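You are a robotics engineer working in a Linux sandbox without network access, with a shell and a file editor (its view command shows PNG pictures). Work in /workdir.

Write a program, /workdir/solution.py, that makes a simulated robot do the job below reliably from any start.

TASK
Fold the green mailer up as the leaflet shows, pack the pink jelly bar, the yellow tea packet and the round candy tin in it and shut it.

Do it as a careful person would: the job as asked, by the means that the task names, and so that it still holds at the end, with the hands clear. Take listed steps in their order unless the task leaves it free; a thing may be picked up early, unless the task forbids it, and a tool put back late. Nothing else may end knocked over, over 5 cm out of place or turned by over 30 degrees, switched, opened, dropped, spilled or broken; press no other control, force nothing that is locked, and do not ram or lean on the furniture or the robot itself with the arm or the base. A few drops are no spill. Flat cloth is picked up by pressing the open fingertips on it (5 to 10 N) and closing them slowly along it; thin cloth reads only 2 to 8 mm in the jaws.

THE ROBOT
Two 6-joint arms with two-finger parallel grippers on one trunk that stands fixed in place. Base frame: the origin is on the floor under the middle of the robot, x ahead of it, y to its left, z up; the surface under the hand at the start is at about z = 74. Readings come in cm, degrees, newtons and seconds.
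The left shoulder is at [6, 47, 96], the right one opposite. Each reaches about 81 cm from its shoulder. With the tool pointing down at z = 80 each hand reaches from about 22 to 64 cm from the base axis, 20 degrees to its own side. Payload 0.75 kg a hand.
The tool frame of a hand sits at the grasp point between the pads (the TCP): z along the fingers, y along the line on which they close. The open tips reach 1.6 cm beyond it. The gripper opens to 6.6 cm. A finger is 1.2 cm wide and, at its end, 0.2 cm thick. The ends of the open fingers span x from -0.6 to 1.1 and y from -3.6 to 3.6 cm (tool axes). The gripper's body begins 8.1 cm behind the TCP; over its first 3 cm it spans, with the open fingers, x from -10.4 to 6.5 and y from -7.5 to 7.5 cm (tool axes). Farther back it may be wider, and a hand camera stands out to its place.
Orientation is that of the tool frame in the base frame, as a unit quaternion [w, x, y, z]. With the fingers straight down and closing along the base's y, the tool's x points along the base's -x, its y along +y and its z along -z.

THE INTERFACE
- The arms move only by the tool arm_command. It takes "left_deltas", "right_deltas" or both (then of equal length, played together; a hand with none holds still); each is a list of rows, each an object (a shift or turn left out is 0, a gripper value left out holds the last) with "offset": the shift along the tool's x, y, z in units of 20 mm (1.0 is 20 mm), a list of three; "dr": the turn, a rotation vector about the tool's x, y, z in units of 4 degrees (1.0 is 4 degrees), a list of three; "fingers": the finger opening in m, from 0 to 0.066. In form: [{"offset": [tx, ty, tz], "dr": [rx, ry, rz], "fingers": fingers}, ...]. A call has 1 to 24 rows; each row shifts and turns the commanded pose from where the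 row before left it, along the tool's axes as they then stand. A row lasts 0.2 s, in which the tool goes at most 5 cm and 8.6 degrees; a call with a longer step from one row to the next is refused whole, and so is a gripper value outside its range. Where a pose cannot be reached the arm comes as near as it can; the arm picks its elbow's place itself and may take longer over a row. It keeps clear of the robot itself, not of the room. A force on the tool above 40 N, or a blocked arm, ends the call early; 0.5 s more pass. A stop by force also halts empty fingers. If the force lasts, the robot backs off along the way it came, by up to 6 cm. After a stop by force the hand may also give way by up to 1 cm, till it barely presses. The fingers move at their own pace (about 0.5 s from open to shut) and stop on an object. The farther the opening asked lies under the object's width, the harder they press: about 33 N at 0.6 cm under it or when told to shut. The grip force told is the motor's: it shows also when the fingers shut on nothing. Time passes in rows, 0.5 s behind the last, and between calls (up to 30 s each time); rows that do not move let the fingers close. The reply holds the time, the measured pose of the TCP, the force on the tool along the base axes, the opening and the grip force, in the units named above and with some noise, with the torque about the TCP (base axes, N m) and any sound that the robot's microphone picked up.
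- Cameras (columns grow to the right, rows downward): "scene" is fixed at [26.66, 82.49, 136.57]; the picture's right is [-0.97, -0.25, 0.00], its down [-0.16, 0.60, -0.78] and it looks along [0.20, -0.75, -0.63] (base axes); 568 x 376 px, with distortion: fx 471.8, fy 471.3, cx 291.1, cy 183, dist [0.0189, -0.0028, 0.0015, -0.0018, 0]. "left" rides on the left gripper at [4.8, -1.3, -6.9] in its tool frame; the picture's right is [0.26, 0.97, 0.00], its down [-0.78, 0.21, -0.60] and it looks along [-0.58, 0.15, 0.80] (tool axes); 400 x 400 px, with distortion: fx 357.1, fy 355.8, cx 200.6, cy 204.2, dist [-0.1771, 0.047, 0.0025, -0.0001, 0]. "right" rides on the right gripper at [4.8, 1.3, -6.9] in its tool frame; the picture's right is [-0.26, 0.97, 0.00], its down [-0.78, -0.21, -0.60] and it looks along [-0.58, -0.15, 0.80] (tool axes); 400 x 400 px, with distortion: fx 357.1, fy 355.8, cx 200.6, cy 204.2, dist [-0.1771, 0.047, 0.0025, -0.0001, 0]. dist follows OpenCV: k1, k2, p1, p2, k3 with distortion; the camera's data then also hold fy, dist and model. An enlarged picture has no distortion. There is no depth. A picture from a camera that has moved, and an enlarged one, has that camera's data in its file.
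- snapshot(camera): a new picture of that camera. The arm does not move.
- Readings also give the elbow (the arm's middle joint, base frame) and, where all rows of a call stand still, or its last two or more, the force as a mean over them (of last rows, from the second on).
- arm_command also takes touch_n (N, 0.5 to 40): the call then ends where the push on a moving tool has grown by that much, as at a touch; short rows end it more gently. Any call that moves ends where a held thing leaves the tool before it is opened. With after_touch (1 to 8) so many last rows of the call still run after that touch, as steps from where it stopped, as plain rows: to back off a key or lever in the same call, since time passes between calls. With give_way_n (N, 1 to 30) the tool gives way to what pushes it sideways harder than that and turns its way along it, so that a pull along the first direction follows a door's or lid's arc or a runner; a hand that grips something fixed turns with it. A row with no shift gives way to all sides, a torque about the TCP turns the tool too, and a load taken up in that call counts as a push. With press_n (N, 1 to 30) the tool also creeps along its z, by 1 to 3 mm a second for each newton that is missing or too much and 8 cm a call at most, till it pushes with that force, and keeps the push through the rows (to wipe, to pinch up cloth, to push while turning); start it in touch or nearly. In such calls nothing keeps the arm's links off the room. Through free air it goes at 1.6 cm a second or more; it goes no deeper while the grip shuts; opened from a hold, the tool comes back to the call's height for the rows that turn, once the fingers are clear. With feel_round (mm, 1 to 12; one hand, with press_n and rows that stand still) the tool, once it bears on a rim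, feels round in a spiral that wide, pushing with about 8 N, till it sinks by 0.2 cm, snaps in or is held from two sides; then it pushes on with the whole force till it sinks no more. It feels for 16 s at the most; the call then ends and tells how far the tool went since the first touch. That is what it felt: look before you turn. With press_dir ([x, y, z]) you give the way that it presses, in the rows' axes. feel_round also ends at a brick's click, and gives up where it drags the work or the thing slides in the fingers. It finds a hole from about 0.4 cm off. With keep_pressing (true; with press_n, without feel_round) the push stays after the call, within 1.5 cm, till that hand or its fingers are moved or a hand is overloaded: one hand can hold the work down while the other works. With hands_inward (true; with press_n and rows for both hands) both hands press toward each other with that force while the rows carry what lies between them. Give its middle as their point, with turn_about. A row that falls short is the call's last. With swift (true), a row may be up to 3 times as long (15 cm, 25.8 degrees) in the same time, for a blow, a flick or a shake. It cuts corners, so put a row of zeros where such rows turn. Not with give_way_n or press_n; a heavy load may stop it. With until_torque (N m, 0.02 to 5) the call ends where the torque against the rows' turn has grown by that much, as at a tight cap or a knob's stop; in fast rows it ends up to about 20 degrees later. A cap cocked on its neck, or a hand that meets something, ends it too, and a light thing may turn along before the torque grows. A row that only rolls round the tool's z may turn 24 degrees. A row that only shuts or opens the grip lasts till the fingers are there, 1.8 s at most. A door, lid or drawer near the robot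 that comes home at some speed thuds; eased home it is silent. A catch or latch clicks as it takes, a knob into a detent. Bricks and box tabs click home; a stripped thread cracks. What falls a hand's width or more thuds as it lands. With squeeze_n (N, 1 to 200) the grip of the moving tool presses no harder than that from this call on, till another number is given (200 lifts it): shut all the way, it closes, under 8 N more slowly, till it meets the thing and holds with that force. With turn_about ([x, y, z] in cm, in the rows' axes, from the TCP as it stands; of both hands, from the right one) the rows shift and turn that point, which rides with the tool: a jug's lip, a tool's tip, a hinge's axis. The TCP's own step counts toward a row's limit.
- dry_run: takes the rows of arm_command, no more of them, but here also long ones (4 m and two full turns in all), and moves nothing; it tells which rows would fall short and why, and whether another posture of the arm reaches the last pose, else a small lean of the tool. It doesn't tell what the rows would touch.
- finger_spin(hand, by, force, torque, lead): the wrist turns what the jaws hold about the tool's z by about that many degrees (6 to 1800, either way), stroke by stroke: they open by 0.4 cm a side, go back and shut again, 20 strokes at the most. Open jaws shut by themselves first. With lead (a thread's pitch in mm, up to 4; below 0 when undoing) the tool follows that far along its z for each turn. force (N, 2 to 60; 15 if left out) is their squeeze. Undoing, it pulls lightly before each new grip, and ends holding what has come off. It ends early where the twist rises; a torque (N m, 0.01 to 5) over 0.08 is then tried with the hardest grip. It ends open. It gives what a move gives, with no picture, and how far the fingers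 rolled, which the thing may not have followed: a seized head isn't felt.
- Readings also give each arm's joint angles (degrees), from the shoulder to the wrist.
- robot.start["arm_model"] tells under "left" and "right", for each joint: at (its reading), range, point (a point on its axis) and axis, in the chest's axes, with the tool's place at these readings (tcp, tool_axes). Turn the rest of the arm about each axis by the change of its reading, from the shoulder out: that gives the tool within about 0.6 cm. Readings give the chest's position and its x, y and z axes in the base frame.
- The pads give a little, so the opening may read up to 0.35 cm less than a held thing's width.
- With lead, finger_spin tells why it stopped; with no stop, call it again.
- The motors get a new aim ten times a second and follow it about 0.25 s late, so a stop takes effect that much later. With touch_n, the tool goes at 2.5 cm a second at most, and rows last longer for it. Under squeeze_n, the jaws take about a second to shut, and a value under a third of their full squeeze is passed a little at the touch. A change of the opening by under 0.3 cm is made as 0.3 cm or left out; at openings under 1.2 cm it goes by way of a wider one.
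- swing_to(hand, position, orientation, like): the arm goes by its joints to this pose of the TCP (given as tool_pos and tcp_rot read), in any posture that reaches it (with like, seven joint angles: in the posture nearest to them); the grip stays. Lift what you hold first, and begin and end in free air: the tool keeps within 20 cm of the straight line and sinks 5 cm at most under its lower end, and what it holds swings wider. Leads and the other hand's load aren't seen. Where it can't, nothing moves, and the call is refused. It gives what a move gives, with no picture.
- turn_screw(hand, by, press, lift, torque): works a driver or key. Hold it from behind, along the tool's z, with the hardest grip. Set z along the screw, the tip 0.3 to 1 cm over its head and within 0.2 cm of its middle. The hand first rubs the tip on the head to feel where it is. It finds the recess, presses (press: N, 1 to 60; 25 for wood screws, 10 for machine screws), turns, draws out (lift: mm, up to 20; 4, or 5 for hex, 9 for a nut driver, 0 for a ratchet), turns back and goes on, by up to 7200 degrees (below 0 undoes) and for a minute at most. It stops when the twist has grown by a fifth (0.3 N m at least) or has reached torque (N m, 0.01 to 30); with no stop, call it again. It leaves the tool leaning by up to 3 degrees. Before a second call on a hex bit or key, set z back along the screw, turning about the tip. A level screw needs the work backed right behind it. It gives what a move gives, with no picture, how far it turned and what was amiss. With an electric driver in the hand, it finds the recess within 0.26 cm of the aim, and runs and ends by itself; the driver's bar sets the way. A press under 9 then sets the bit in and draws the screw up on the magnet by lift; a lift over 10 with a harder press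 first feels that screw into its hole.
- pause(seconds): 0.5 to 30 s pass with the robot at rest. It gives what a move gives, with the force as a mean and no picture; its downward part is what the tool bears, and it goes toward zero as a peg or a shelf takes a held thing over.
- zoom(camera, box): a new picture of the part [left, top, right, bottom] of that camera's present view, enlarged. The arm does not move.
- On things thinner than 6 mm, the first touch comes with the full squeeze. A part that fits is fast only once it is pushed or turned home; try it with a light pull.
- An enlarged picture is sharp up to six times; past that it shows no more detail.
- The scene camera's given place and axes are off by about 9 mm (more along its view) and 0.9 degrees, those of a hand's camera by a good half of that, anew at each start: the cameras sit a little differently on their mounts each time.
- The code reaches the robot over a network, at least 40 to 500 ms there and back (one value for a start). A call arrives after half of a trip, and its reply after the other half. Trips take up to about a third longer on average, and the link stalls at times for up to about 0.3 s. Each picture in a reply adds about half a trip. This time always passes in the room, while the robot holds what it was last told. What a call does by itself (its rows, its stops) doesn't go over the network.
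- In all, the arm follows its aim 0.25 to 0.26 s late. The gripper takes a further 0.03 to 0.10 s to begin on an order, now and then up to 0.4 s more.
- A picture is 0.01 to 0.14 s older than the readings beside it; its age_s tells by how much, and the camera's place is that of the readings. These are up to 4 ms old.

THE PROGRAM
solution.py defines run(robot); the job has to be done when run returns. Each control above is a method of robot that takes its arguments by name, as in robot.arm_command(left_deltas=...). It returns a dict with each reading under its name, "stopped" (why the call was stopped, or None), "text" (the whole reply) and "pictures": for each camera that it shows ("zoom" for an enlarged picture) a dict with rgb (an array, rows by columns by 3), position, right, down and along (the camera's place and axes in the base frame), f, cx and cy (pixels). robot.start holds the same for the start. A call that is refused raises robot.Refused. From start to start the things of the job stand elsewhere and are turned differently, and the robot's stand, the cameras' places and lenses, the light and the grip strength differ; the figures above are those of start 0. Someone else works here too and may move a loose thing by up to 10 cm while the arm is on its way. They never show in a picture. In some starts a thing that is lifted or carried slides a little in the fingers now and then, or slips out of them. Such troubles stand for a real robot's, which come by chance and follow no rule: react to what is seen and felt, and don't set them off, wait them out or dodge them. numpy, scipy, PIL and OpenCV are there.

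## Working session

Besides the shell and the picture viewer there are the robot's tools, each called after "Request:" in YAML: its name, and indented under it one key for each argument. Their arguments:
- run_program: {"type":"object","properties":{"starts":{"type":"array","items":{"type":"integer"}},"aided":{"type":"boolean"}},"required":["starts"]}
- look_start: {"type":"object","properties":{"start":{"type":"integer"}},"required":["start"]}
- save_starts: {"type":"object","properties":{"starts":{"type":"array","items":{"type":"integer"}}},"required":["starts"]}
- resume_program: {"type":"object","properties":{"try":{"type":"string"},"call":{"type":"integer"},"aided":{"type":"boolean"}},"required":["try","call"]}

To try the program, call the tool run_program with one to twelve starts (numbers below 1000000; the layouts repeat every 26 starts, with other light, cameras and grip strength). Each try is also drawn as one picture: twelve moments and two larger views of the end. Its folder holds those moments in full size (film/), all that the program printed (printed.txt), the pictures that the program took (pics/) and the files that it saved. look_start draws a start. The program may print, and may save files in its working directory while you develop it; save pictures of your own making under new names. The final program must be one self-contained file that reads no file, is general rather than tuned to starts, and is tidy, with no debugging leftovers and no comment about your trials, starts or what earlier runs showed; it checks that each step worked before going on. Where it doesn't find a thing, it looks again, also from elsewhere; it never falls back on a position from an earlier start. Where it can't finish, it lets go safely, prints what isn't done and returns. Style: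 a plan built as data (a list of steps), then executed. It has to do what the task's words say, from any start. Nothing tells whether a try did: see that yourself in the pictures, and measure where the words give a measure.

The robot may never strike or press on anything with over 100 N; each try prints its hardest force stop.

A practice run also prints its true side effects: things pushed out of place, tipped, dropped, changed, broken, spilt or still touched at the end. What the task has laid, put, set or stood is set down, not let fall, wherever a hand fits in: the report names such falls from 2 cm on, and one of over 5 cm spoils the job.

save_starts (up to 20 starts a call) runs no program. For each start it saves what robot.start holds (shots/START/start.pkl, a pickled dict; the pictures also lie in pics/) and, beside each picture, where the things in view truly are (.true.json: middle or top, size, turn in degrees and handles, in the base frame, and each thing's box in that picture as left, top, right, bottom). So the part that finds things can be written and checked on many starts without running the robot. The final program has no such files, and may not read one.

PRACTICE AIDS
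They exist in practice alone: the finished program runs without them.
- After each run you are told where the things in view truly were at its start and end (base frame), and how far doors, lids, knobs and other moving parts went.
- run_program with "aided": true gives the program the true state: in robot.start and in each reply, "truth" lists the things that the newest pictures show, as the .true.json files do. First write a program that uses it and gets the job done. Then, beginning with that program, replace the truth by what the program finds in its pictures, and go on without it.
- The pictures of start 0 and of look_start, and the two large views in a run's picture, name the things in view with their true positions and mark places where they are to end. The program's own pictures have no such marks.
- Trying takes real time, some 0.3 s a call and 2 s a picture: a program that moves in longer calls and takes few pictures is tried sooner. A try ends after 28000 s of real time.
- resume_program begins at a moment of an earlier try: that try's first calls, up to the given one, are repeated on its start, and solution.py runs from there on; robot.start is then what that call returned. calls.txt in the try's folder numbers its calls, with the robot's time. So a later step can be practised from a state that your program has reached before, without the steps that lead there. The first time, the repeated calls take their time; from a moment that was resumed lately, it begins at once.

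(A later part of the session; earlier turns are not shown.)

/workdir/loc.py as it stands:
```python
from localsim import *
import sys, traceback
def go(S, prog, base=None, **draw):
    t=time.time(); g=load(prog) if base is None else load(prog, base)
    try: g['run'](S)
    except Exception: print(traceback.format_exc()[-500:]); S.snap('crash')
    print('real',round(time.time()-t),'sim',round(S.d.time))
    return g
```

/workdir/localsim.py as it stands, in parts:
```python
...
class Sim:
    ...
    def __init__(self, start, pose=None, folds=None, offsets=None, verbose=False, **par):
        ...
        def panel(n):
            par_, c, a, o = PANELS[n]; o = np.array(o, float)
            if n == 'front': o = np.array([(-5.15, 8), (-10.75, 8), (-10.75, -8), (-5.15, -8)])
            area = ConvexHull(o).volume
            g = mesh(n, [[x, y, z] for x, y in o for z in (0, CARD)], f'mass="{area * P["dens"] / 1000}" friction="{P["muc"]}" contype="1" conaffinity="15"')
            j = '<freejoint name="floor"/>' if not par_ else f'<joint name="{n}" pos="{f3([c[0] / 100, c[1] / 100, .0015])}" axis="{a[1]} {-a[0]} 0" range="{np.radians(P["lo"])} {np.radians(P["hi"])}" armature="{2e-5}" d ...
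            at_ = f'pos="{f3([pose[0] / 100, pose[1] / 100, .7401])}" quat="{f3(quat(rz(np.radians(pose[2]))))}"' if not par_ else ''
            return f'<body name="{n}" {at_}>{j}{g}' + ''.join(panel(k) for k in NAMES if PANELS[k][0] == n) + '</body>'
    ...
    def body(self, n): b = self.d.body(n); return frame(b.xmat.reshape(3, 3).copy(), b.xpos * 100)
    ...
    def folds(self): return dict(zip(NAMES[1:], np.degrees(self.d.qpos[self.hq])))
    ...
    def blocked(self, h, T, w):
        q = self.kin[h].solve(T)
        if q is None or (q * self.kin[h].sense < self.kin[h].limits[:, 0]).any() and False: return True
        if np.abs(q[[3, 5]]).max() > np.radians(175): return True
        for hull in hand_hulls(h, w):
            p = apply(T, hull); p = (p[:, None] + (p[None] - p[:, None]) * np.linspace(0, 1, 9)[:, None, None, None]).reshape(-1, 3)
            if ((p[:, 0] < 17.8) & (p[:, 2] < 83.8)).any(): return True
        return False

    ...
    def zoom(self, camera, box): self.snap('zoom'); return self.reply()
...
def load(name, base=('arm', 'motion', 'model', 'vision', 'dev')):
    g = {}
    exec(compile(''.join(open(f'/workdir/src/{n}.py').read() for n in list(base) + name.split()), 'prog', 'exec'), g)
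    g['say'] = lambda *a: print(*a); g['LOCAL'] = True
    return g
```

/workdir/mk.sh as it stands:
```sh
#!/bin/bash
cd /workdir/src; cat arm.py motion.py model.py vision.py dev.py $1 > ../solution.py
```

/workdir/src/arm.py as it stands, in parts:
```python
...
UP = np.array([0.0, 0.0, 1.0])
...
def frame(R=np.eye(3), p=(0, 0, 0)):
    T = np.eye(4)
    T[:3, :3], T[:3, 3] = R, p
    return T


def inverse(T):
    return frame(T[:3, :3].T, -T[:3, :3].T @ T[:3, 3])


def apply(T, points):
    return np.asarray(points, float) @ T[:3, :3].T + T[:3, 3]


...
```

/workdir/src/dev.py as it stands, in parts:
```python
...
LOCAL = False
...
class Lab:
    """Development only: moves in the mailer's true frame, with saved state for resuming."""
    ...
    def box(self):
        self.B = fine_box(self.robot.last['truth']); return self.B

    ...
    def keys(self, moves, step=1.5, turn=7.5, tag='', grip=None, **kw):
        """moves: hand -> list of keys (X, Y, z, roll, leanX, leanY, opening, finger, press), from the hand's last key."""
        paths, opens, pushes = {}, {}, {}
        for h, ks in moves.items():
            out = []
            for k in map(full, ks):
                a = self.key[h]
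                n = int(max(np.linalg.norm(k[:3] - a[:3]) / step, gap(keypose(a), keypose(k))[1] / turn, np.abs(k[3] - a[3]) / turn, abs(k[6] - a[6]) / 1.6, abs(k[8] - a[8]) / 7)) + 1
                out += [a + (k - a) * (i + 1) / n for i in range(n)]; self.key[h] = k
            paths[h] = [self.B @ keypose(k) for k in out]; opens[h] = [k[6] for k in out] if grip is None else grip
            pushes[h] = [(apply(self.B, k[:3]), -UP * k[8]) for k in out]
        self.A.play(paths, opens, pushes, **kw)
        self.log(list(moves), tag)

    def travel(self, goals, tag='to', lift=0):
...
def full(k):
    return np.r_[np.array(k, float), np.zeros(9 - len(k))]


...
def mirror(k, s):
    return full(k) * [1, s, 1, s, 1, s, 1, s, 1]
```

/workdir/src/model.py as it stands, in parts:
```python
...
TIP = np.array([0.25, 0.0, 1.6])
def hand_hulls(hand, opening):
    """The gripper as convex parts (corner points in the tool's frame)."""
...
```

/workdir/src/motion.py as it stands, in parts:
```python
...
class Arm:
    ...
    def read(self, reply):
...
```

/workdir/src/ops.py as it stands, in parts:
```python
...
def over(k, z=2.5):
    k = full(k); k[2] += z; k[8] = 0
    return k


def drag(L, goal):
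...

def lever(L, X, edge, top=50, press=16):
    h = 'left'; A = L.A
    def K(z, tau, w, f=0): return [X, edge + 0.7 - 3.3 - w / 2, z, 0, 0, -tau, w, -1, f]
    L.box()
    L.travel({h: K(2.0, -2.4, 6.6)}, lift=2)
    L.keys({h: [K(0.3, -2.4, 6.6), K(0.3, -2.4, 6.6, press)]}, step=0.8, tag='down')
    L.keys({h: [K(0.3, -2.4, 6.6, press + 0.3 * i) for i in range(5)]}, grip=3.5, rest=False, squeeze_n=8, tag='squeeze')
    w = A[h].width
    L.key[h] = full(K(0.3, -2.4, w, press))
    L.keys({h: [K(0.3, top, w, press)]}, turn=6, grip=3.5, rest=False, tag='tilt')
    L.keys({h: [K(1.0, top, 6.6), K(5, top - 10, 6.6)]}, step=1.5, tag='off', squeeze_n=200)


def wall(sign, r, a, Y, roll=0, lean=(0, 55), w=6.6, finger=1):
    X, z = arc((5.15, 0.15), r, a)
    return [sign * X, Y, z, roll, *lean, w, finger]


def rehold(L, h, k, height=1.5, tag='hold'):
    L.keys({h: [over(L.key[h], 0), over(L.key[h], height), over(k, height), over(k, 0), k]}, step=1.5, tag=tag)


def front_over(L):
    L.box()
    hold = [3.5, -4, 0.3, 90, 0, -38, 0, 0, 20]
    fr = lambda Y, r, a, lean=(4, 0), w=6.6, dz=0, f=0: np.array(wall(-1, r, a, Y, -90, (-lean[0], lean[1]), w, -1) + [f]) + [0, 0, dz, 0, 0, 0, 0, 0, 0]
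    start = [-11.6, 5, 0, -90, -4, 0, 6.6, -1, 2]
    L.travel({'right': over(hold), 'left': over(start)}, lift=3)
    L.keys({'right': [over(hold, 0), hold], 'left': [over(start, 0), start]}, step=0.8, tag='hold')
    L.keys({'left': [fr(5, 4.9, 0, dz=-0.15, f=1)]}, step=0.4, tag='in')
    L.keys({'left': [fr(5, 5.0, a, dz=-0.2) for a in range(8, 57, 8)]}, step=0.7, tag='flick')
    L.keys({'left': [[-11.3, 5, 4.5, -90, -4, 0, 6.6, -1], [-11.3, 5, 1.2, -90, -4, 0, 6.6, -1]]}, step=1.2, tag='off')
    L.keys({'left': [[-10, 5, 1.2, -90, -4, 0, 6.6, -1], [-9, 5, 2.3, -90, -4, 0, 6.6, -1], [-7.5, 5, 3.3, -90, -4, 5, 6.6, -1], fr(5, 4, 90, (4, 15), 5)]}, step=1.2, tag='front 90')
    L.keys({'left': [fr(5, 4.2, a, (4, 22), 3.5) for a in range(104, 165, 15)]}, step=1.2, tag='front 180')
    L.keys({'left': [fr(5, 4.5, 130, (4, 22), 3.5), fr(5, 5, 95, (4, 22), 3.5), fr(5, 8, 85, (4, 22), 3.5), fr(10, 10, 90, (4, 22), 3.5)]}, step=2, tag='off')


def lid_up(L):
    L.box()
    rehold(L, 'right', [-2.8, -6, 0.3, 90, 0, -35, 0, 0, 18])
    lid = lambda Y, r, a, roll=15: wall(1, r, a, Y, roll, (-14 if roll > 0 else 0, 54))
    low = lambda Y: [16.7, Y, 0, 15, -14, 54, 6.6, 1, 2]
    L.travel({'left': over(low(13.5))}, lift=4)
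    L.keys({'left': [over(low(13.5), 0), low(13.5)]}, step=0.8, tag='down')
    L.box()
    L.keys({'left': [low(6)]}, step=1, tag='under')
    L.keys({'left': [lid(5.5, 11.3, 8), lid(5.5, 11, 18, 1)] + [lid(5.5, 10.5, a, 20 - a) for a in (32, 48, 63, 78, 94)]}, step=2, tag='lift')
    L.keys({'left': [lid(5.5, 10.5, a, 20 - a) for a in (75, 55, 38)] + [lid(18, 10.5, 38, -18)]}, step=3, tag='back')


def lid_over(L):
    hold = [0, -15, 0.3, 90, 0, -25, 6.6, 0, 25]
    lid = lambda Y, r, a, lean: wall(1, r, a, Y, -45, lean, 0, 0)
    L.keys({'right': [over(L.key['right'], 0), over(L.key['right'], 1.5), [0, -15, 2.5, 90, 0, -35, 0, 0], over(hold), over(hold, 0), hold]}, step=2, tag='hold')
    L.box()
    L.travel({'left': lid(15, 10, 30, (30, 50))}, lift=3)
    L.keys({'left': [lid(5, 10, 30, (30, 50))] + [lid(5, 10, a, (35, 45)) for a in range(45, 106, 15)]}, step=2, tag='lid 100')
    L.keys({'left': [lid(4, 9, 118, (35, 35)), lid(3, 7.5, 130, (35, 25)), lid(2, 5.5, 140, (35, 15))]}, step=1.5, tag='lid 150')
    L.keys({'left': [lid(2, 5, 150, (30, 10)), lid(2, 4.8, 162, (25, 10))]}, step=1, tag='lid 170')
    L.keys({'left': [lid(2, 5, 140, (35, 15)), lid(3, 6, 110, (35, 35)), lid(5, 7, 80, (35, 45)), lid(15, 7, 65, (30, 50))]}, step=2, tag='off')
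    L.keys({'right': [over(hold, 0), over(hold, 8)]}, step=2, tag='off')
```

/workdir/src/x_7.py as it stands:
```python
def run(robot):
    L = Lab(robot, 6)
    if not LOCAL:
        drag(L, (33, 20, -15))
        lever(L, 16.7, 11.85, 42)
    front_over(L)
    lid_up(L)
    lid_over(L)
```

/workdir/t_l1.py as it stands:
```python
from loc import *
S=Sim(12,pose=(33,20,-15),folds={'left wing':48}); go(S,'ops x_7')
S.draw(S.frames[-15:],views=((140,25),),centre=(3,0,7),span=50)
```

```bash
cd /workdir; python3 - <<'E'
s=open('src/ops.py').read()
i=s.index("def front_over"); j=s.index("def lid_up")
t=s[i:j].replace("fr(5,","fr(6,").replace(", 5, ",", 6, ").replace("fr(6, 6, 95","fr(6, 5, 95").replace("hold = [3.5, -4,","hold = [3.5, -3,").replace("-38","-40")
open('src/ops.py','w').write(s[:i]+t+s[j:])
E
sed -i 's/20, -15)/20, -20)/' src/x_7.py;  sed -i 's/20,-15)/20,-20)/' t_l1.py; timeout 550 python3 t_l1.py
```

```text
1 4.9 to r [ 3.51 -2.95  2.96]  w0.00/20 [0 0 0] l [-5.01  6.    3.03] [-11.59   6.     2.57] w6.60/0 [0 0 0] [33.0, 20.0, 74.15] -110.0 t0 llw=21  
2 7.7 hold r [ 3.5  -2.94  0.67]  w0.00/20 [ 0 -1 23] l [-5.08  6.02  0.46] [-11.65   6.02   0.01] w6.59/0 [0 0 6] [33.02, 20.04, 74.15] -110.0 t0 llw=21 L.f1|table:16 R.f0|floor:12 R.f1|floor:12 
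3 10.0 in l [-4.11  6.04  0.33] [-10.74   5.99   0.01] w6.64/2 [-4  0  4] [33.02, 20.04, 74.15] -110.0 t0 llw=21 L.f1|front:4 L.f1|table:11 R.f0|floor:11 R.f1|floor:11 
4 12.8 flick l [-1.3   5.98  4.65] [-7.89  5.98  4.17] w6.60/0 [0 0 0] [33.08, 20.05, 74.15] -110.4 t0 llw=21 L.f1|front:4 L.f1|table:4 R.f0|floor:11 R.f1|floor:11 
5 15.4 off l [-4.7   5.99  1.71] [-11.28   5.99   1.25] w6.60/0 [0 0 0] [33.08, 20.05, 74.15] -110.4 t0 llw=21 R.f0|floor:11 R.f1|floor:11 
6 18.6 front 90 l [-0.12  6.04  4.56] [-5.11  6.    4.2 ] w5.00/0 [0 0 0] [33.08, 20.05, 74.15] -110.4 t0 llw=21 R.f0|floor:11 R.f1|floor:12 
7 21.0 front 180 l [2.41 6.04 1.61] [-1.08  5.99  1.37] w3.50/0 [0 0 0] [33.08, 20.05, 74.15] -110.4 t0 llw=21 R.f0|floor:11 R.f1|floor:12 
8 24.3 off l [-1.6  10.03 10.48] [-5.1   9.98 10.23] w3.50/0 [0 0 0] [33.08, 20.05, 74.15] -110.4 t0 llw=21 R.f0|floor:12 R.f1|floor:12 
Traceback (most recent call last):
  File "/workdir/loc.py", line 5, in go
    try: g['run'](S)
         ~~~~~~~~^^^
  File "prog", line 771, in run
  File "prog", line 743, in lid_up
  File "prog", line 723, in rehold
  File "prog", line 648, in keys
  File "prog", line 245, in play
Trouble: a hand fell short

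real 5 sim 28
```

```bash
cd /workdir; python3 - <<'E'
s=open('localsim.py').read()
s=s.replace("""        if q is None or (q * self.kin[h].sense < self.kin[h].limits[:, 0]).any() and False: return True
        if np.abs(q[[3, 5]]).max() > np.radians(175): return True
        for hull in hand_hulls(h, w):""","""        if q is None: print(h, 'beyond reach'); return True
        if np.abs(q[[3, 5]]).max() > np.radians(175) or q[4] > np.radians(125): print(h, 'joint limit', np.degrees(q)); return True
        for n, hull in enumerate(hand_hulls(h, w)):""").replace(".any(): return True\n        return False",".any(): print(h, 'keep-out', n, p[p[:, 2] < 83.8][:, 0].min()); return True\n        return False")
open('localsim.py','w').write(s)
s=open('src/dev.py').read()
s=s.replace("np.zeros(9 - len(k))","np.zeros(11 - len(k))").replace("[1, s, 1, s, 1, s, 1, s, 1]","[1, s, 1, s, 1, s, 1, s, 1, 1, s]").replace("-UP * k[8])","self.B[:3, :3] @ [k[9], k[10], -k[8]])").replace("abs(k[8] - a[8]) / 7","np.abs(k[8:] - a[8:]).max() / 7")
open('src/dev.py','w').write(s)
s=open('src/ops.py').read()
s=s.replace("k[8] = 0","k[8:] = 0")
s=s.replace("fr = lambda Y, r, a, lean=(4, 0), w=6.6, dz=0, f=0: np.array(wall(-1, r, a, Y, -90, (-lean[0], lean[1]), w, -1) + [f]) + [0, 0, dz, 0, 0, 0, 0, 0, 0]",
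"fr = lambda Y, r, a, lean=(4, 0), w=6.6, dz=0, f=0: np.array(wall(-1, r, a, Y, -90, (-lean[0], lean[1]), w, -1) + [f * np.sin(np.radians(a)), f * np.cos(np.radians(a))]) + [0, 0, dz, 0, 0, 0, 0, 0, 0, 0]")
s=s.replace("[fr(6, 4.9, 0, dz=-0.15, f=1)]","[fr(6, 5.6, 0, dz=-0.15), fr(6, 5.6, 0, dz=-0.15, f=11)]").replace("fr(6, 5.0, a, dz=-0.2)","fr(6, 5.6, a, dz=-0.2, f=11 - a / 8)")
open('src/ops.py','w').write(s)
E
timeout 550 python3 t_l1.py
```

```text
1 4.9 to r [ 3.51 -2.95  2.96]  w0.00/20 [0 0 0] l [-5.01  6.    3.03] [-11.59   6.     2.57] w6.60/0 [0 0 0] [33.0, 20.0, 74.15] -110.0 t0 llw=21  
2 7.7 hold r [ 3.5  -2.94  0.67]  w0.00/20 [ 0 -1 23] l [-5.08  6.02  0.46] [-11.65   6.02   0.01] w6.59/0 [0 0 6] [33.02, 20.04, 74.15] -110.0 t0 llw=21 L.f1|table:16 R.f0|floor:12 R.f1|floor:12 
3 10.2 in l [-3.7   6.1   0.66] [-10.36   6.24   0.1 ] w6.68/4 [-6  5  0] [33.26, 20.04, 74.15] -111.3 t0 llw=21 L.f1|front:10 L.f1|table:6 R.f0|floor:15 R.f1|floor:15 
4 14.4 flick l [-1.3   5.93  5.18] [-7.87  5.95  4.61] w6.60/0 [0 0 0] [33.29, 20.03, 74.15] -111.5 t0 fw=6 llw=21 L.f1|front:8 R.f0|floor:13 R.f1|floor:13 
5 17.0 off l [-4.7   5.99  1.71] [-11.28   5.99   1.25] w6.60/0 [0 0 0] [33.29, 20.03, 74.15] -111.5 t0 fw=6 llw=21 R.f0|floor:11 R.f1|floor:11 
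6 20.2 front 90 l [-0.12  6.04  4.56] [-5.11  6.    4.2 ] w5.00/0 [0 0 0] [33.29, 20.03, 74.15] -111.5 t0 fw=6 llw=21 R.f0|floor:11 R.f1|floor:12 
7 22.6 front 180 l [2.41 6.04 1.61] [-1.08  5.99  1.37] w3.50/0 [0 0 0] [33.29, 20.03, 74.15] -111.5 t0 fw=6 llw=21 R.f0|floor:11 R.f1|floor:12 
8 25.9 off l [-1.6  10.03 10.48] [-5.1   9.98 10.23] w3.50/0 [0 0 0] [33.29, 20.04, 74.15] -111.5 t0 fw=6 llw=21 R.f0|floor:12 R.f1|floor:12 
right keep-out 2 17.782502852354057
Traceback (most recent call last):
  File "/workdir/loc.py", line 5, in go
    try: g['run'](S)
         ~~~~~~~~^^^
  File "prog", line 771, in run
  File "prog", line 743, in lid_up
  File "prog", line 723, in rehold
  File "prog", line 648, in keys
  File "prog", line 245, in play
Trouble: a hand fell short

real 6 sim 30
```

```bash
cd /workdir; cat > t_l2.py <<'E'
from loc import *
S=Sim(12,pose=(33,20,-20),folds={'left wing':48})
adv=S.advance
def a(sec,path=None):
    adv(sec,path)
    if 8.5<S.d.time<13:
        T=inverse(S.body('floor'))@S.body('L.f1'); f6=np.zeros(6); out=[]
        for c in range(S.d.ncon):
            k=S.d.contact[c]; n=(S.m.geom(k.geom1).name,S.m.geom(k.geom2).name)
            if 'L.f1' in n: mujoco.mj_contactForce(S.m,S.d,c,f6); out.append((n[0] if n[1]=='L.f1' else n[1],np.round(S.body('floor')[:3,:3].T@k.frame[:3],2).tolist(),np.round(f6[:3],1).tolist()))
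        print(round(S.d.time,1),np.round(apply(T,TIP),2),round(S.folds()['front'],1),out)
S.advance=a
g=load('ops'); g['say']=lambda *a:0
L=g['Lab'](S,6); g['front_over'](L)
E
timeout 550 python3 t_l2.py | cut -c1-260
```

```text
8.7 [-10.75   5.91   0.06] 0.1 [('front', [1.0, -0.0, -0.0], [1.6, 0.2, 0.2]), ('front', [1.0, -0.0, -0.0], [1.7, 0.2, -0.2])]
8.9 [-10.74   5.91   0.07] 0.2 [('front', [1.0, -0.0, -0.0], [3.5, -0.8, -0.0]), ('front', [1.0, 0.0, -0.0], [3.5, -0.8, 0.1])]
9.1 [-10.74   5.9    0.09] 0.4 [('front', [1.0, -0.0, -0.01], [4.6, -1.7, -0.0]), ('front', [1.0, -0.0, -0.01], [4.5, -1.7, 0.2])]
9.3 [-10.74   5.89   0.1 ] 0.4 [('front', [1.0, 0.0, -0.01], [7.9, -2.5, 0.2])]
9.5 [-10.74   5.88   0.1 ] 0.4 [('front', [1.0, -0.0, -0.01], [4.9, -2.3, 0.1]), ('front', [1.0, -0.0, -0.01], [4.9, -2.3, 0.1])]
10.2 [-10.74   5.86   0.1 ] 0.4 [('front', [1.0, 0.0, -0.01], [8.0, -2.8, 0.2])]
10.3 [-10.74   5.86   0.1 ] 0.4 [('front', [1.0, 0.0, -0.01], [7.9, -2.7, 0.2])]
10.5 [-10.74   5.85   0.1 ] 0.4 [('front', [1.0, -0.0, -0.01], [7.9, -2.9, 0.2])]
10.7 [-10.73   5.85   0.4 ] 3.5 [('front', [1.0, -0.0, -0.06], [7.6, -2.8, 0.6])]
10.9 [-10.71   5.84   0.75] 7.1 [('front', [0.99, 0.0, -0.12], [6.4, -2.5, 1.0])]
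11.1 [-10.66   5.84   1.1 ] 10.7 [('front', [0.98, -0.0, -0.19], [6.7, -2.7, 1.4])]
11.3 [-10.59   5.83   1.47] 14.5 [('front', [0.97, -0.0, -0.25], [5.8, -2.6, 1.9])]
11.5 [-10.49   5.8    1.82] 17.8 [('front', [0.95, 0.0, -0.3], [5.2, -2.0, 2.1])]
11.7 [-10.37   5.75   2.18] 21.0 [('front', [0.93, -0.0, -0.36], [4.7, -1.6, 2.0])]
11.9 [-10.23   5.71   2.52] 24.0 [('front', [0.91, -0.0, -0.41], [4.2, -1.2, 2.0])]
12.1 [-9.48  5.51  3.  ] 5.9 []
12.3 [-9.02  5.42  3.35] 5.9 []
12.5 [-8.88  5.44  3.63] 5.9 []
12.7 [-8.74  5.48  3.89] 5.9 []
12.9 [-8.6   5.51  4.14] 5.9 []
```

```bash
cd /workdir; cat > t_l2.py <<'E'
from loc import *
S=Sim(12,pose=(33,20,-20))
adv=S.advance
def a(sec,path=None):
    adv(sec,path)
    if 6.8<S.d.time<10.5:
        I=inverse(S.body('floor')); f6=np.zeros(6); out={}
        for c in range(S.d.ncon):
            k=S.d.contact[c]; n=sorted((S.m.geom(k.geom1).name,S.m.geom(k.geom2).name))
            if n[0][:3]=='L.f': mujoco.mj_contactForce(S.m,S.d,c,f6); out[tuple(n)]=out.get(tuple(n),0)+I[:3,:3]@k.frame.reshape(3,3).T@f6[:3]
        print(round(S.d.time,1),np.round(apply(I@S.body('L.f0'),TIP),2),np.round(apply(I@S.body('L.f1'),TIP),2),round(S.folds()['left wing'],1),' '.join(f'{k[0]}|{k[1]} {np.round(v,1)}' for k,v in out.items()))
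S.advance=a
g=load('ops'); g['say']=lambda *a:0
L=g['Lab'](S,6); g['lever'](L,16.7,11.85,50)
E
timeout 550 python3 t_l2.py | cut -c1-200; cat runs/014_start6/log.txt | cut -c1-200
```

```text
6.9 [16.62 11.84  0.01] [16.6   6.01  0.27] 0.3 L.f0|table [-0.7  0.   3.9] L.f0|left wing [ 0.  -7.2  0.2] L.f1|lid [  0.    8.1 -18.9]
7.1 [16.62 11.84  0.01] [16.6   6.02  0.27] 0.3 L.f0|table [-0.6 -0.   3.8] L.f0|left wing [ 0.  -7.2  0.2] L.f1|lid [  0.2   8.  -19.7]
7.8 [16.62 11.84  0.01] [16.6   6.06  0.27] 0.4 L.f0|table [-0.5 -0.   2.9] L.f0|left wing [ 0.  -7.3  0.2] L.f1|lid [  0.3   7.9 -21.4]
7.9 [16.62 11.84  0.01] [16.6   6.07  0.27] 0.4 L.f0|table [-0.5 -0.   2.6] L.f0|left wing [ 0.  -7.3  0.2] L.f1|lid [  0.4   7.9 -21.8]
8.1 [16.62 11.84  0.05] [16.6   6.08  0.27] 0.9 L.f0|left wing [-1.1 -7.1  0.3] L.f1|lid [  1.2   8.1 -19.4]
8.3 [16.62 11.82  0.48] [16.61  6.1   0.29] 6.2 L.f0|left wing [-1.  -8.7 -0. ] L.f1|lid [  2.6   7.8 -16.1]
8.5 [16.62 11.75  1.04] [16.61  6.11  0.31] 13.2 L.f0|left wing [-0.8 -9.5 -0.7] L.f1|lid [  2.8   8.4 -16.2]
8.7 [16.62 11.6   1.59] [16.63  6.23  0.33] 20.3 L.f0|left wing [  1.7 -10.1  -1.8] L.f1|lid [  0.5   8.5 -15.5]
8.9 [16.62 10.6   1.64] [16.64  6.82  0.34] 6.3 L.f1|lid [  1.4  -2.2 -15.9]
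9.1 [16.62  9.95  1.79] [16.64  6.81  0.36] 5.4 L.f1|lid [  1.1   0.1 -14.4]
9.3 [16.63  9.77  2.11] [16.64  6.81  0.38] 5.5 L.f1|lid [  1.2  -0.1 -14.3]
9.5 [16.63  9.56  2.41] [16.65  6.8   0.4 ] 5.5 L.f1|lid [  1.2  -0.2 -14.2]
9.7 [16.64  9.32  2.69] [16.65  6.78  0.41] 5.5 L.f1|lid [  1.3  -0.4 -14.1]
10.4 [16.65  9.01  3.02] [16.65  6.77  0.44] 5.5 L.f1|lid [ -1.4   0.2 -10.8]
6 13.9  l [-4.34  3.31  0.48] [-10.92   3.31   0.16] w6.59/0 [-7 12 21] [34.8, 4.0, 74.1] -100.0 t0 
7 19.6 grip l [-4.32  3.26  0.48] [-10.82   3.26   0.16] w6.51/6 [-6 10 18] [34.9, 3.9, 74.1] -100.0 t0 
8 20.7 2 l [-4.27  3.2   0.47] [-10.76   3.18   0.59] w6.49/6 [-10  16  21] [34.9, 3.9, 74.1] -99.0 t0 fw=4
9 21.8 7 l [-4.27  3.17  0.47] [-10.71   3.14   1.13] w6.47/5 [-9 14 18] [34.9, 3.9, 74.1] -99.0 t0 fw=10
10 23.1 12 l [-4.26  3.18  0.5 ] [-10.57   3.14   1.72] w6.43/4 [-10  13  17] [34.9, 3.9, 74.1] -99.0 t0 fw=16
11 24.1 17 l [-4.25  3.18  0.52] [-10.43   3.15   2.28] w6.43/4 [-10  14  18] [34.9, 3.9, 74.1] -99.0 t0 fw=20
12 25.3 22 l [-4.58  3.18  0.55] [-9.24  3.19  2.31] w4.98/0 [-6 10 12] [34.7, 3.9, 74.1] -99.0 t0 fw=3
13 27.6  l [-4.7   3.62  1.1 ] [-11.26   3.63   0.89] w6.57/0 [ 1 -2 -7] [34.8, 3.9, 74.2] -99.0 t0 fw=3
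14 29.1  l [-4.64  3.67  1.36] [-11.2    3.64   1.14] w6.57/0 [-1  2 -4] [34.8, 3.9, 74.2] -99.0 t0 fw=3
15 31.5  l [-4.08  3.13  0.48] [-10.66   3.12   0.15] w6.59/1 [-4  8 28] [35.3, 3.4, 74.1] -99.0 t0 fw=3
16 37.2 grip l [-4.18  3.09  0.46] [-10.66   3.11   0.14] w6.49/6 [-4  8 27] [35.2, 3.4, 74.1] -99.0 t0 fw=3
17 38.8 2 l [-4.1   3.    0.48] [-10.48   2.97   0.55] w6.38/9 [-10  16  25] [35.3, 3.3, 74.1] -99.0 t0 fw=7
18 39.9 7 l [-4.08  2.97  0.5 ] [-10.41   2.93   1.13] w6.36/8 [-10  16  22] [35.3, 3.3, 74.1] -99.0 t0 fw=13
19 41.0 12 l [-4.08  2.99  0.5 ] [-10.31   2.95   1.68] w6.34/6 [-10  14  21] [35.3, 3.3, 74.1] -99.0 t0 fw=18
20 42.0 17 l [-4.1   2.97  0.5 ] [-10.17   2.94   2.19] w6.30/6 [-9 13 20] [35.3, 3.3, 74.1] -99.0 t0 fw=24
21 43.6 22 l [-4.07  2.97  0.52] [-9.93  2.94  2.73] w6.26/8 [-10  12  20] [35.3, 3.3, 74.1] -99.0 t0 fw=29
22 44.8 27 l [-4.12  2.98  0.53] [-9.68  2.96  3.19] w6.17/6 [-9 10 20] [35.3, 3.3, 74.1] -99.0 t0 fw=35
23 46.4 32 l [-4.79  2.91  0.54] [-9.52  2.95  3.46] w5.56/6 [-8  8 19] [35.3, 3.3, 74.1] -99.0 t0 fw=38
24 47.5 37 l [-4.75  2.88  0.44] [-9.28  2.91  3.78] w5.63/7 [-11  11  18] [35.3, 3.3, 74.1] -99.0 t0 fw=42
25 48.6 42 l [-4.74  2.89  0.48] [-8.98  2.92  4.16] w5.61/7 [-11   8  17] [35.3, 3.3, 74.1] -99.0 t0 fw=47
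26 49.7 47 l [-4.75  2.85  0.52] [-8.63  2.89  4.55] w5.59/7 [-12   9  16] [35.3, 3.3, 74.1] -99.0 t0 fw=52
27 50.8 52 l [-4.71  2.88  0.54] [-8.2   2.92  4.87] w5.56/6 [-15   9  17] [35.2, 3.3, 74.1] -99.0 t0 fw=57
```

```bash
cd /workdir; python3 - <<'E'
s=open('src/ops.py').read()
i=s.index("def lever"); j=s.index("def wall")
s=s[:i]+'''def lever(L, edge, inward, roll, finger, margin, top=50, press=20):
    h = 'left'; A = L.A; inward = np.array(inward)
    def K(z, tau, w, f=0): return [*(edge + inward * (3.3 + w / 2 - margin)), z, roll, *(inward * tau), w, finger, f]
    L.box()
    L.travel({h: K(2.0, -2.2, 6.6)}, lift=2)
    L.keys({h: [K(0.3, -2.2, 6.6), K(0.3, -2.2, 6.6, press)]}, step=0.8, tag='down')
    L.keys({h: [K(0.3, -2.2, 6.6, press + 0.3 * i) for i in range(5)]}, grip=3.5, rest=False, squeeze_n=9, tag='squeeze')
    w = A[h].width
    L.key[h] = full(K(0.3, -2.2, w, press))
    L.keys({h: [K(0.3, top, w, press)]}, turn=6, grip=3.5, rest=False, tag='tilt')
    L.keys({h: [K(1.0, top, 6.6), K(5, top - 10, 6.6)]}, step=1.5, tag='off', squeeze_n=200)


'''+s[j:]
i=s.index("    start = [-11.6"); j=s.index("    L.keys({'left': [[-10, 6")
s=s[:i]+'''    start = [-11.3, 6, 1.0, -90, -4, 0, 6.6, -1]
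    L.travel({'right': over(hold), 'left': over(start, 3.5)}, lift=3)
    L.keys({'right': [over(hold, 0), hold], 'left': [start]}, step=0.8, tag='hold')
'''+s[j:]
s=s.replace("[-2.8, -6, 0.3, 90, 0, -35","[-2.3, -5.5, 0.3, 90, 0, -35")
open('src/ops.py','w').write(s)
E
cat > src/x_7.py <<'E'
def run(robot):
    L = Lab(robot, 6)
    if not LOCAL:
        drag(L, (33, 20, -20))
        lever(L, (16.7, 11.85), (0, -1), 0, -1, 0.6, 42)
        lever(L, (-10.75, 5.5), (1, 0), -90, 1, 0.35, 50)
    front_over(L)
    lid_up(L)
    lid_over(L)
E
sed -i "s/'left wing':48/'left wing':48,'front':57/" t_l1.py; timeout 550 python3 t_l1.py
```

```text
1 4.9 to r [ 3.51 -2.95  2.96]  w0.00/20 [0 0 0] l [-4.71  6.    5.03] [-11.3    6.     4.57] w6.60/0 [0 0 0] [33.0, 20.0, 74.15] -110.0 t0 fw=26 llw=21  
2 7.7 hold r [ 3.5  -2.94  0.67]  w0.00/20 [ 0 -1 23] l [-4.68  5.98  1.52] [-11.26   5.98   1.04] w6.60/0 [0 0 0] [33.02, 20.04, 74.15] -110.0 t0 fw=26 llw=21 R.f0|floor:21 R.f1|floor:21 
3 11.0 front 90 l [-0.72  6.01  4.26] [-5.75  6.03  4.  ] w5.03/1 [-2  1 -1] [33.03, 20.04, 74.15] -110.1 t0 fw=83 llw=21 L.f1|front:4 R.f0|floor:19 R.f1|floor:19 
4 13.4 front 180 l [1.77 5.81 2.21] [-1.77  5.79  2.07] w3.55/2 [-6  6 18] [33.29, 19.98, 74.14] -111.7 t0 fw=152 lfe=-67 llw=21 low=3 rfe=-67 row=3 L.f1|front:26 R.f0|floor:20 R.f1|floor:20 floor|lfront ear:153 floor|rfront ear:154 lfront ear|louter:20 rfront ear|router:21 
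5 16.6 off l [-1.61 10.03 10.48] [-5.1   9.98 10.23] w3.50/0 [0 0 0] [33.34, 19.97, 74.15] -112.0 t0 fw=84 lfe=-54 llw=21 rfe=-53 L.f1|front:21 R.f0|floor:19 R.f1|floor:19 floor|lfront ear:131 floor|rfront ear:131 
6 21.2 hold r [-2.3  -5.48  0.63]  w0.00/20 [ 0 -1 22] [33.35, 20.0, 74.15] -112.0 t0 fw=84 lfe=-54 llw=21 rfe=-53 R.f0|floor:19 R.f1|floor:19 
7 25.8 to l [16.2  13.56  3.19] [16.9   9.95  8.67] w6.60/0 [-21   6  11] [33.35, 20.0, 74.15] -112.0 t0 fw=84 lfe=-54 llw=21 rfe=-53 L.d405|leaflet:26 R.f0|floor:11 R.f1|floor:11 
Traceback (most recent call last):
  File "/workdir/loc.py", line 5, in go
    try: g['run'](S)
         ~~~~~~~~^^^
  File "prog", line 769, in run
  File "prog", line 744, in lid_up
  File "prog", line 648, in keys
  File "prog", line 245, in play
Trouble: force above 40 N

real 6 sim 27
```

```bash
cd /workdir; python3 - <<'E'
s=open('localsim.py').read()
s=s.replace("            area = ConvexHull(o).volume\n","            if 'ear' in n: o[:, 0] = np.sign(o[:, 0]) * np.maximum(np.abs(o[:, 0]), 5.75)\n            area = ConvexHull(o).volume\n")
open('localsim.py','w').write(s)
s=open('src/ops.py').read()
i=s.index("    lid = lambda Y, r, a, roll=15"); j=s.index("def lid_over")
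s=s[:i]+'''    lid = lambda Y, r, a: wall(1, r, a, Y, 30 - a * 1.1, (-27 + min(a, 60) * 0.45, 47 + min(a, 60) * 0.1))
    low = lambda Y: [16.2, Y, 0, 30, -27, 47, 6.6, 1, 2]
    L.travel({'left': over(low(13))}, lift=4)
    L.keys({'left': [over(low(13), 0), low(13)]}, step=0.8, tag='down')
    L.box()
    L.keys({'left': [low(6)]}, step=1, tag='under')
    L.keys({'left': [lid(5.5, 11, 8), lid(5.5, 11, 18)] + [lid(5.5, 10.5, a) for a in (32, 48, 63, 78, 94)]}, step=2, tag='lift')
    L.keys({'left': [lid(5.5, 10.5, a) for a in (75, 55, 38)] + [lid(17, 9, 42)]}, step=3, tag='back')


'''+s[j:]
open('src/ops.py','w').write(s)
E
timeout 550 python3 t_l1.py
```

```text
1 4.9 to r [ 3.51 -2.95  2.96]  w0.00/20 [0 0 0] l [-4.71  6.    5.03] [-11.3    6.     4.57] w6.60/0 [0 0 0] [33.0, 20.0, 74.15] -110.0 t0 fw=26 llw=21  
2 7.7 hold r [ 3.5  -2.94  0.67]  w0.00/20 [ 0 -1 23] l [-4.68  5.98  1.52] [-11.26   5.98   1.04] w6.60/0 [0 0 0] [33.02, 20.04, 74.15] -110.0 t0 fw=26 llw=21 R.f0|floor:12 R.f1|floor:12 
3 11.0 front 90 l [-0.72  6.01  4.26] [-5.75  6.03  4.  ] w5.03/1 [-2  1 -1] [33.03, 20.04, 74.15] -110.1 t0 fw=83 llw=21 L.f1|front:3 R.f0|floor:16 R.f1|floor:16 
4 13.4 front 180 l [1.79 5.93 2.03] [-1.76  5.92  1.87] w3.56/3 [-5  6 15] [33.07, 20.02, 74.14] -110.3 t0 fw=158 lfe=-8 llw=21 rfe=-8 L.f1|front:19 R.f0|floor:18 R.f1|floor:18 floor|lfront ear:41 floor|rfront ear:41 lfront ear|louter:8 rfront ear|router:8 
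5 16.6 off l [-1.61 10.03 10.48] [-5.1   9.98 10.23] w3.50/0 [0 0 0] [33.09, 20.02, 74.15] -110.4 t0 fw=86 llw=21 L.f1|front:16 R.f0|floor:17 R.f1|floor:17 floor|lfront ear:34 floor|rfront ear:34 lfront ear|louter:5 rfront ear|router:5 
6 21.2 hold r [-2.29 -5.48  0.63]  w0.00/20 [ 0 -1 22] [33.1, 20.04, 74.15] -110.4 t0 fw=86 llw=21 R.f0|floor:12 R.f1|floor:12 
7 26.0 to l [16.22 12.99  2.57] [18.15  9.65  7.93] w6.60/0 [0 0 0] [33.1, 20.05, 74.15] -110.4 t0 fw=86 llw=21 R.f0|floor:11 R.f1|floor:11 
8 28.5 down l [16.17 12.99  0.16] [18.1   9.67  5.5 ] w6.57/0 [-1  1  5] [33.1, 20.05, 74.15] -110.4 t0 fw=86 llw=21 L.f0|table:5 R.f0|floor:11 R.f1|floor:11 
9 31.5 under l [16.51  6.84  0.17] [18.42  3.46  5.5 ] w6.60/0 [1 4 3] [33.11, 20.04, 74.15] -110.6 t0 bw=4 fw=86 llw=43 L.f0|lwing:4 L.f0|table:26 R.f0|floor:12 R.f1|floor:12 
10 36.7 lift l [ 5.    5.73 10.83] [-1.35  4.48 12.24] w6.62/1 [3 0 0] [32.95, 20.16, 74.15] -109.4 t0 bw=87 fw=86 llw=21 l=8 rlw=-7 L.f0|lwing:4 L.f0|lid:5 L.f0|table:4 R.f0|floor:15 R.f1|floor:15 R.rail|rwing:3 
11 40.7 back l [11.89 16.98  6.23] [ 9.69 12.9  10.92] w6.60/0 [0 0 0] [32.95, 20.17, 74.15] -109.3 t0 bw=37 fw=86 llw=21 l=-1 L.f0|lwing:2 L.f0|lid:2 R.f0|floor:11 R.f1|floor:11 R.rail|rwing:1 
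right keep-out 2 17.77025030928246
Traceback (most recent call last):
  File "/workdir/loc.py", line 5, in go
    try: g['run'](S)
         ~~~~~~~~^^^
  File "prog", line 770, in run
  File "prog", line 754, in lid_over
  File "prog", line 648, in keys
  File "prog", line 245, in play
Trouble: a hand fell short

real 9 sim 45
```

```bash
cd /workdir; python3 - <<'E'
s=open('src/ops.py').read()
s=s.replace("hold = [0, -15, 0.3, 90, 0, -25, 6.6, 0, 25]","hold = [0.8, -14, 0.3, 90, 0, -25, 6.6, 0, 25]").replace("[0, -15, 2.5, 90, 0, -35, 0, 0]","[0.8, -13, 2.5, 90, 0, -30, 0, 0]")
open('src/ops.py','w').write(s)
E
timeout 550 python3 t_l1.py | tail -n +12
```

```text
12 46.1 hold r [ -2.5  -14.08   0.52] [  4.1  -14.08   0.52] w6.60/0 [-1 -3 31] [32.96, 20.18, 74.15] -109.4 t0 bw=37 fw=86 llw=21 l=-1 riw=1 rwt=-1 R.f0|floor:11 R.f0|rtop:23 R.f1|floor:11 R.f1|rinner:4 R.f1|rtop:16 
13 48.8 to l [13.81 15.5   6.49]  w0.00/20 [-7  4 10] [32.95, 20.19, 74.15] -109.3 t0 bw=37 fw=86 llw=21 l=-1 riw=1 rwt=-1 L.rail|leaflet:49 R.f0|rtop:19 R.f1|rinner:1 R.f1|rtop:17 
14 53.4 lid 100 l [3.07 5.28 9.94]  w0.00/21 [3 0 0] [31.74, 20.74, 74.6] -104.5 t3 bw=95 fw=86 llw=21 l=3 rlw=-2 row=3 L.f0|lid:5 L.f1|lwing L.f1|lid L.rail|leaflet:11 R.d405|rwing:3 R.f0|rtop:25 R.f1|rinner:8 R.f1|rtop:18 
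15 56.0 lid 150 l [1.6  2.26 3.77]  w0.00/21 [3 1 1] [29.79, 21.49, 74.15] -96.9 t0 bw=94 fw=86 llw=21 riw=1 L.f0|back:9 L.f0|lid:8 L.f1|back:2 L.f1|lid:3 R.d405|rwing:5 R.f0|rtop:29 R.f1|rinner:19 
16 58.2 lid 170 l [1.21 2.13 2.01]  w0.00/20 [3 0 1] [29.37, 21.58, 74.15] -95.3 t0 bw=98 fw=86 llw=21 l=8 rlw=-37 L.f0|back:7 L.f1|back:1 L.rail|lid:3 R.d405|rwing:3 R.f0|rtop:26 R.f1|rinner:19 
17 62.4 off l [ 8.08 14.99  6.4 ]  w0.00/20 [0 0 0] [29.31, 21.57, 74.15] -95.0 t0 bw=47 fw=86 llw=21 rlw=-22 L.rail|flap:1 L.rail|lid:3 R.d405|rwing:2 R.f0|rtop:23 R.f1|rinner:18 
18 65.7 off r [ -2.48 -13.93   8.49] [  4.12 -13.93   8.5 ] w6.60/0 [0 0 0] [29.31, 21.56, 74.15] -94.8 t0 bw=47 fw=86 llw=21 rlw=-22 R.f0|rtop:16 R.f1|rinner:18 
real 14 sim 66
```

```bash
cd /workdir; python3 - <<'E'
s=open('src/ops.py').read()
i=s.index("def lid_up")
s=s[:i]+'''def lid_up(L):
    L.box()
    rehold(L, 'right', [-2.3, -5.5, 0.3, 90, 0, -35, 0, 0, 18])
    lid = lambda Y, r, a: wall(1, r, a, Y, max(30 - a * 1.1, -95), (-27 + min(a, 60) * 0.45, 47 + min(a, 60) * 0.15))
    low = lambda Y: [16.2, Y, 0, 30, -27, 47, 6.6, 1, 1]
    L.travel({'left': over(low(13))}, lift=4)
    L.keys({'left': [over(low(13), 0), low(13)]}, step=0.8, tag='down')
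    L.box()
    L.keys({'left': [low(5.3)]}, step=1, tag='under')
    L.keys({'left': [lid(5.3, 11, 8), lid(5.3, 11, 18)] + [lid(5.3, 11, a) for a in (32, 48, 63, 75, 86)]}, step=2, tag='lift')
    L.keys({'left': [lid(5.3, 11, a) for a in (70, 55, 36)]}, step=3, tag='back')
    hold = [1, -15.3, 0.3, 0, 0, -30, 0, 0, 25]
    L.keys({'right': [over(L.key['right'], 0), over(L.key['right'], 1.5), [1, -12, 3, 90, 0, -30, 0, 0], over(hold), over(hold, 0), hold]}, step=2, tag='hold')
    L.box()
    L.keys({'left': [lid(5.3, 11, a) for a in range(50, 111, 15)]}, step=2, tag='lid 110')
    L.keys({'left': [lid(5.3, 11, a) for a in (122, 134, 146)]}, step=2, tag='lid 146')
    L.keys({'left': [lid(5.3, 11, a) for a in (125, 105, 85, 68)] + [lid(16, 11, 68)]}, step=3, tag='off')


def lid_over(L):
    lid = lambda Y, r, a, lean: wall(1, r, a, Y, -60, lean, 0, 0)
    L.box()
    L.travel({'left': lid(14, 5.5, 55, (35, 35))}, lift=3)
    L.keys({'left': [lid(3, 5.5, 55, (35, 35))] + [lid(3, 5.2, a, (35, 35)) for a in range(70, 116, 15)]}, step=1.5, tag='back 115')
    L.keys({'left': [lid(3, 5.2, 130, (30, 28)), lid(3, 5.2, 145, (28, 22)), lid(3, 5.2, 158, (25, 20))]}, step=1, tag='back 160')
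    L.keys({'left': [lid(3, 5.2, 130, (30, 28)), lid(3, 5.2, 100, (35, 35)), lid(3, 5.5, 65, (35, 35)), lid(15, 7, 65, (35, 35))]}, step=2, tag='off')
    L.keys({'right': [over(L.key['right'], 0), over(L.key['right'], 8)]}, step=2, tag='off')
'''
open('src/ops.py','w').write(s)
E
timeout 550 python3 t_l1.py | tail -n +9
```

```text
9 31.5 under l [16.56  6.18  0.17] [18.46  2.78  5.51] w6.61/0 [1 3 2] [33.14, 20.02, 74.15] -110.8 t0 bw=7 fw=86 llw=46 l=1 L.f0|lwing:5 L.f0|table:23 R.f0|floor:14 R.f1|floor:14 
10 36.3 lift l [ 6.13  5.39 11.21] [ 0.15  3.76 13.52] w6.61/1 [1 0 0] [33.2, 19.95, 74.15] -111.4 t0 bw=85 fw=86 llw=21 l=9 L.f0|lwing:5 L.f0|lid:1 L.f0|table:4 R.f0|floor:15 R.f1|floor:15 
11 39.5 back l [14.1   5.4   6.65] [12.48  1.32 11.58] w6.60/0 [0 0 0] [33.2, 19.95, 74.15] -111.4 t0 bw=48 fw=86 llw=30 l=1 L.f0|lwing:2 L.f0|lid:1 R.f0|floor:11 R.f1|floor:11 
13 47.2 hold r [  1.01 -15.42   0.32]  w0.00/21 [-2 -3 31] [31.62, 19.46, 74.16] -108.7 t0 bw=42 fw=86 llw=25 L.f0|lwing R.f0|rtop:23 R.f1|rtop:18 
14 51.6 lid 110 l [ 1.67  5.36 10.67] [-4.94  5.38 10.52] w6.61/0 [1 0 0] [31.27, 19.53, 74.15] -107.4 t0 bw=104 fw=86 llw=21 l=8 L.f0|lwing:1 L.f0|lid:3 R.f0|rtop:22 R.f1|rtop:17 
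15 54.2 lid 146 l [-3.91  5.2   6.51] [-10.48   5.52   5.99] w6.60/0 [0 0 1] [31.21, 19.55, 74.15] -107.1 t0 bw=142 fw=86 llw=21 l=8 L.f0|lid:3 R.f0|rtop:19 R.f1|rtop:15 
16 58.4 off l [ 9.32 15.98 10.4 ] [ 4.66 13.36 14.28] w6.60/0 [0 0 0] [31.18, 19.56, 74.15] -107.0 t0 bw=74 fw=86 llw=21 L.f0|lid:2 R.f0|rtop:18 R.f1|rtop:14 
17 61.0 to l [ 8.34 13.96  4.7 ]  w0.00/20 [0 0 0] [31.18, 19.56, 74.15] -107.0 t0 bw=74 fw=86 llw=21 R.f0|rtop:17 R.f1|rtop:12 
18 64.9 back 115 l [3.27 3.64 5.75]  w0.00/20 [3 6 6] [31.15, 19.48, 75.08] -107.0 t6 bw=121 fw=87 llw=22 l=-44 rbe=-4 rlw=-8 row=6 L.f0|back:5 L.f1|lid L.rail|flap:6 L.rail|lwing L.rail|lid:18 R.f0|rtop:22 R.f1|rtop:17 R.rail|rwing:1 rback ear|router:7 rfront ear|router:4 
19 67.5 back 160 l [0.6  5.07 4.27]  w0.00/20 [ 4 22 22] [29.94, 19.29, 75.56] -102.4 t8 bw=155 fw=90 lbe=-4 llw=21 l=-70 rbe=-8 rlw=-8 row=7 rwt=3 L.f0|back:20 L.f1|back:22 L.rail|flap:45 L.rail|lwing L.rail|lid:5 R.f0|rtop:29 R.f1|rtop:22 R.rail|rwing:2 floor|lback ear:26 floor|rback ear:25 lback ear|louter:6 rback ear|router:3 rfront ear|router:44 
20 71.5 off l [ 8.13 14.98  6.53]  w0.00/20 [0 0 0] [29.96, 19.37, 74.15] -102.4 t0 bw=80 fw=86 llw=21 l=-56 rlw=-8 L.body|flap:2 L.f0|back:7 L.f1|back:8 L.f1|lwing L.rail|flap:36 L.rail|lwing:3 L.rail|lid:10 R.f0|rtop:22 R.f1|rtop:17 floor|lback ear:13 floor|rback ear:13 lback ear|louter:3 rback ear|router:3 rfront ear|router:34 
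21 74.7 off r [  1.28 -15.26   8.48]  w0.00/20 [0 0 0] [29.29, 19.05, 74.15] -101.1 t0 bw=80 fw=86 llw=21 l=-56 rlw=-8 R.f0|rtop:15 R.f1|rtop:11 
real 14 sim 75
```

```bash
cd /workdir; cat > src/x_7.py <<'E'
def run(robot):
    L = Lab(robot, 6)
    if not LOCAL:
        drag(L, (33, 20, -20))
        lever(L, (16.7, 11.85), (0, -1), 0, -1, 0.6, 42)
        lever(L, (-10.75, 5.5), (1, 0), -90, 1, 0.35, 50)
    front_over(L)
    L.zoom([0, 0, 3], 40)
    lid_up(L)
    L.zoom([0, 0, 8], 45)
E
./mk.sh "ops.py x_7.py"
```

```text
(no output)
```

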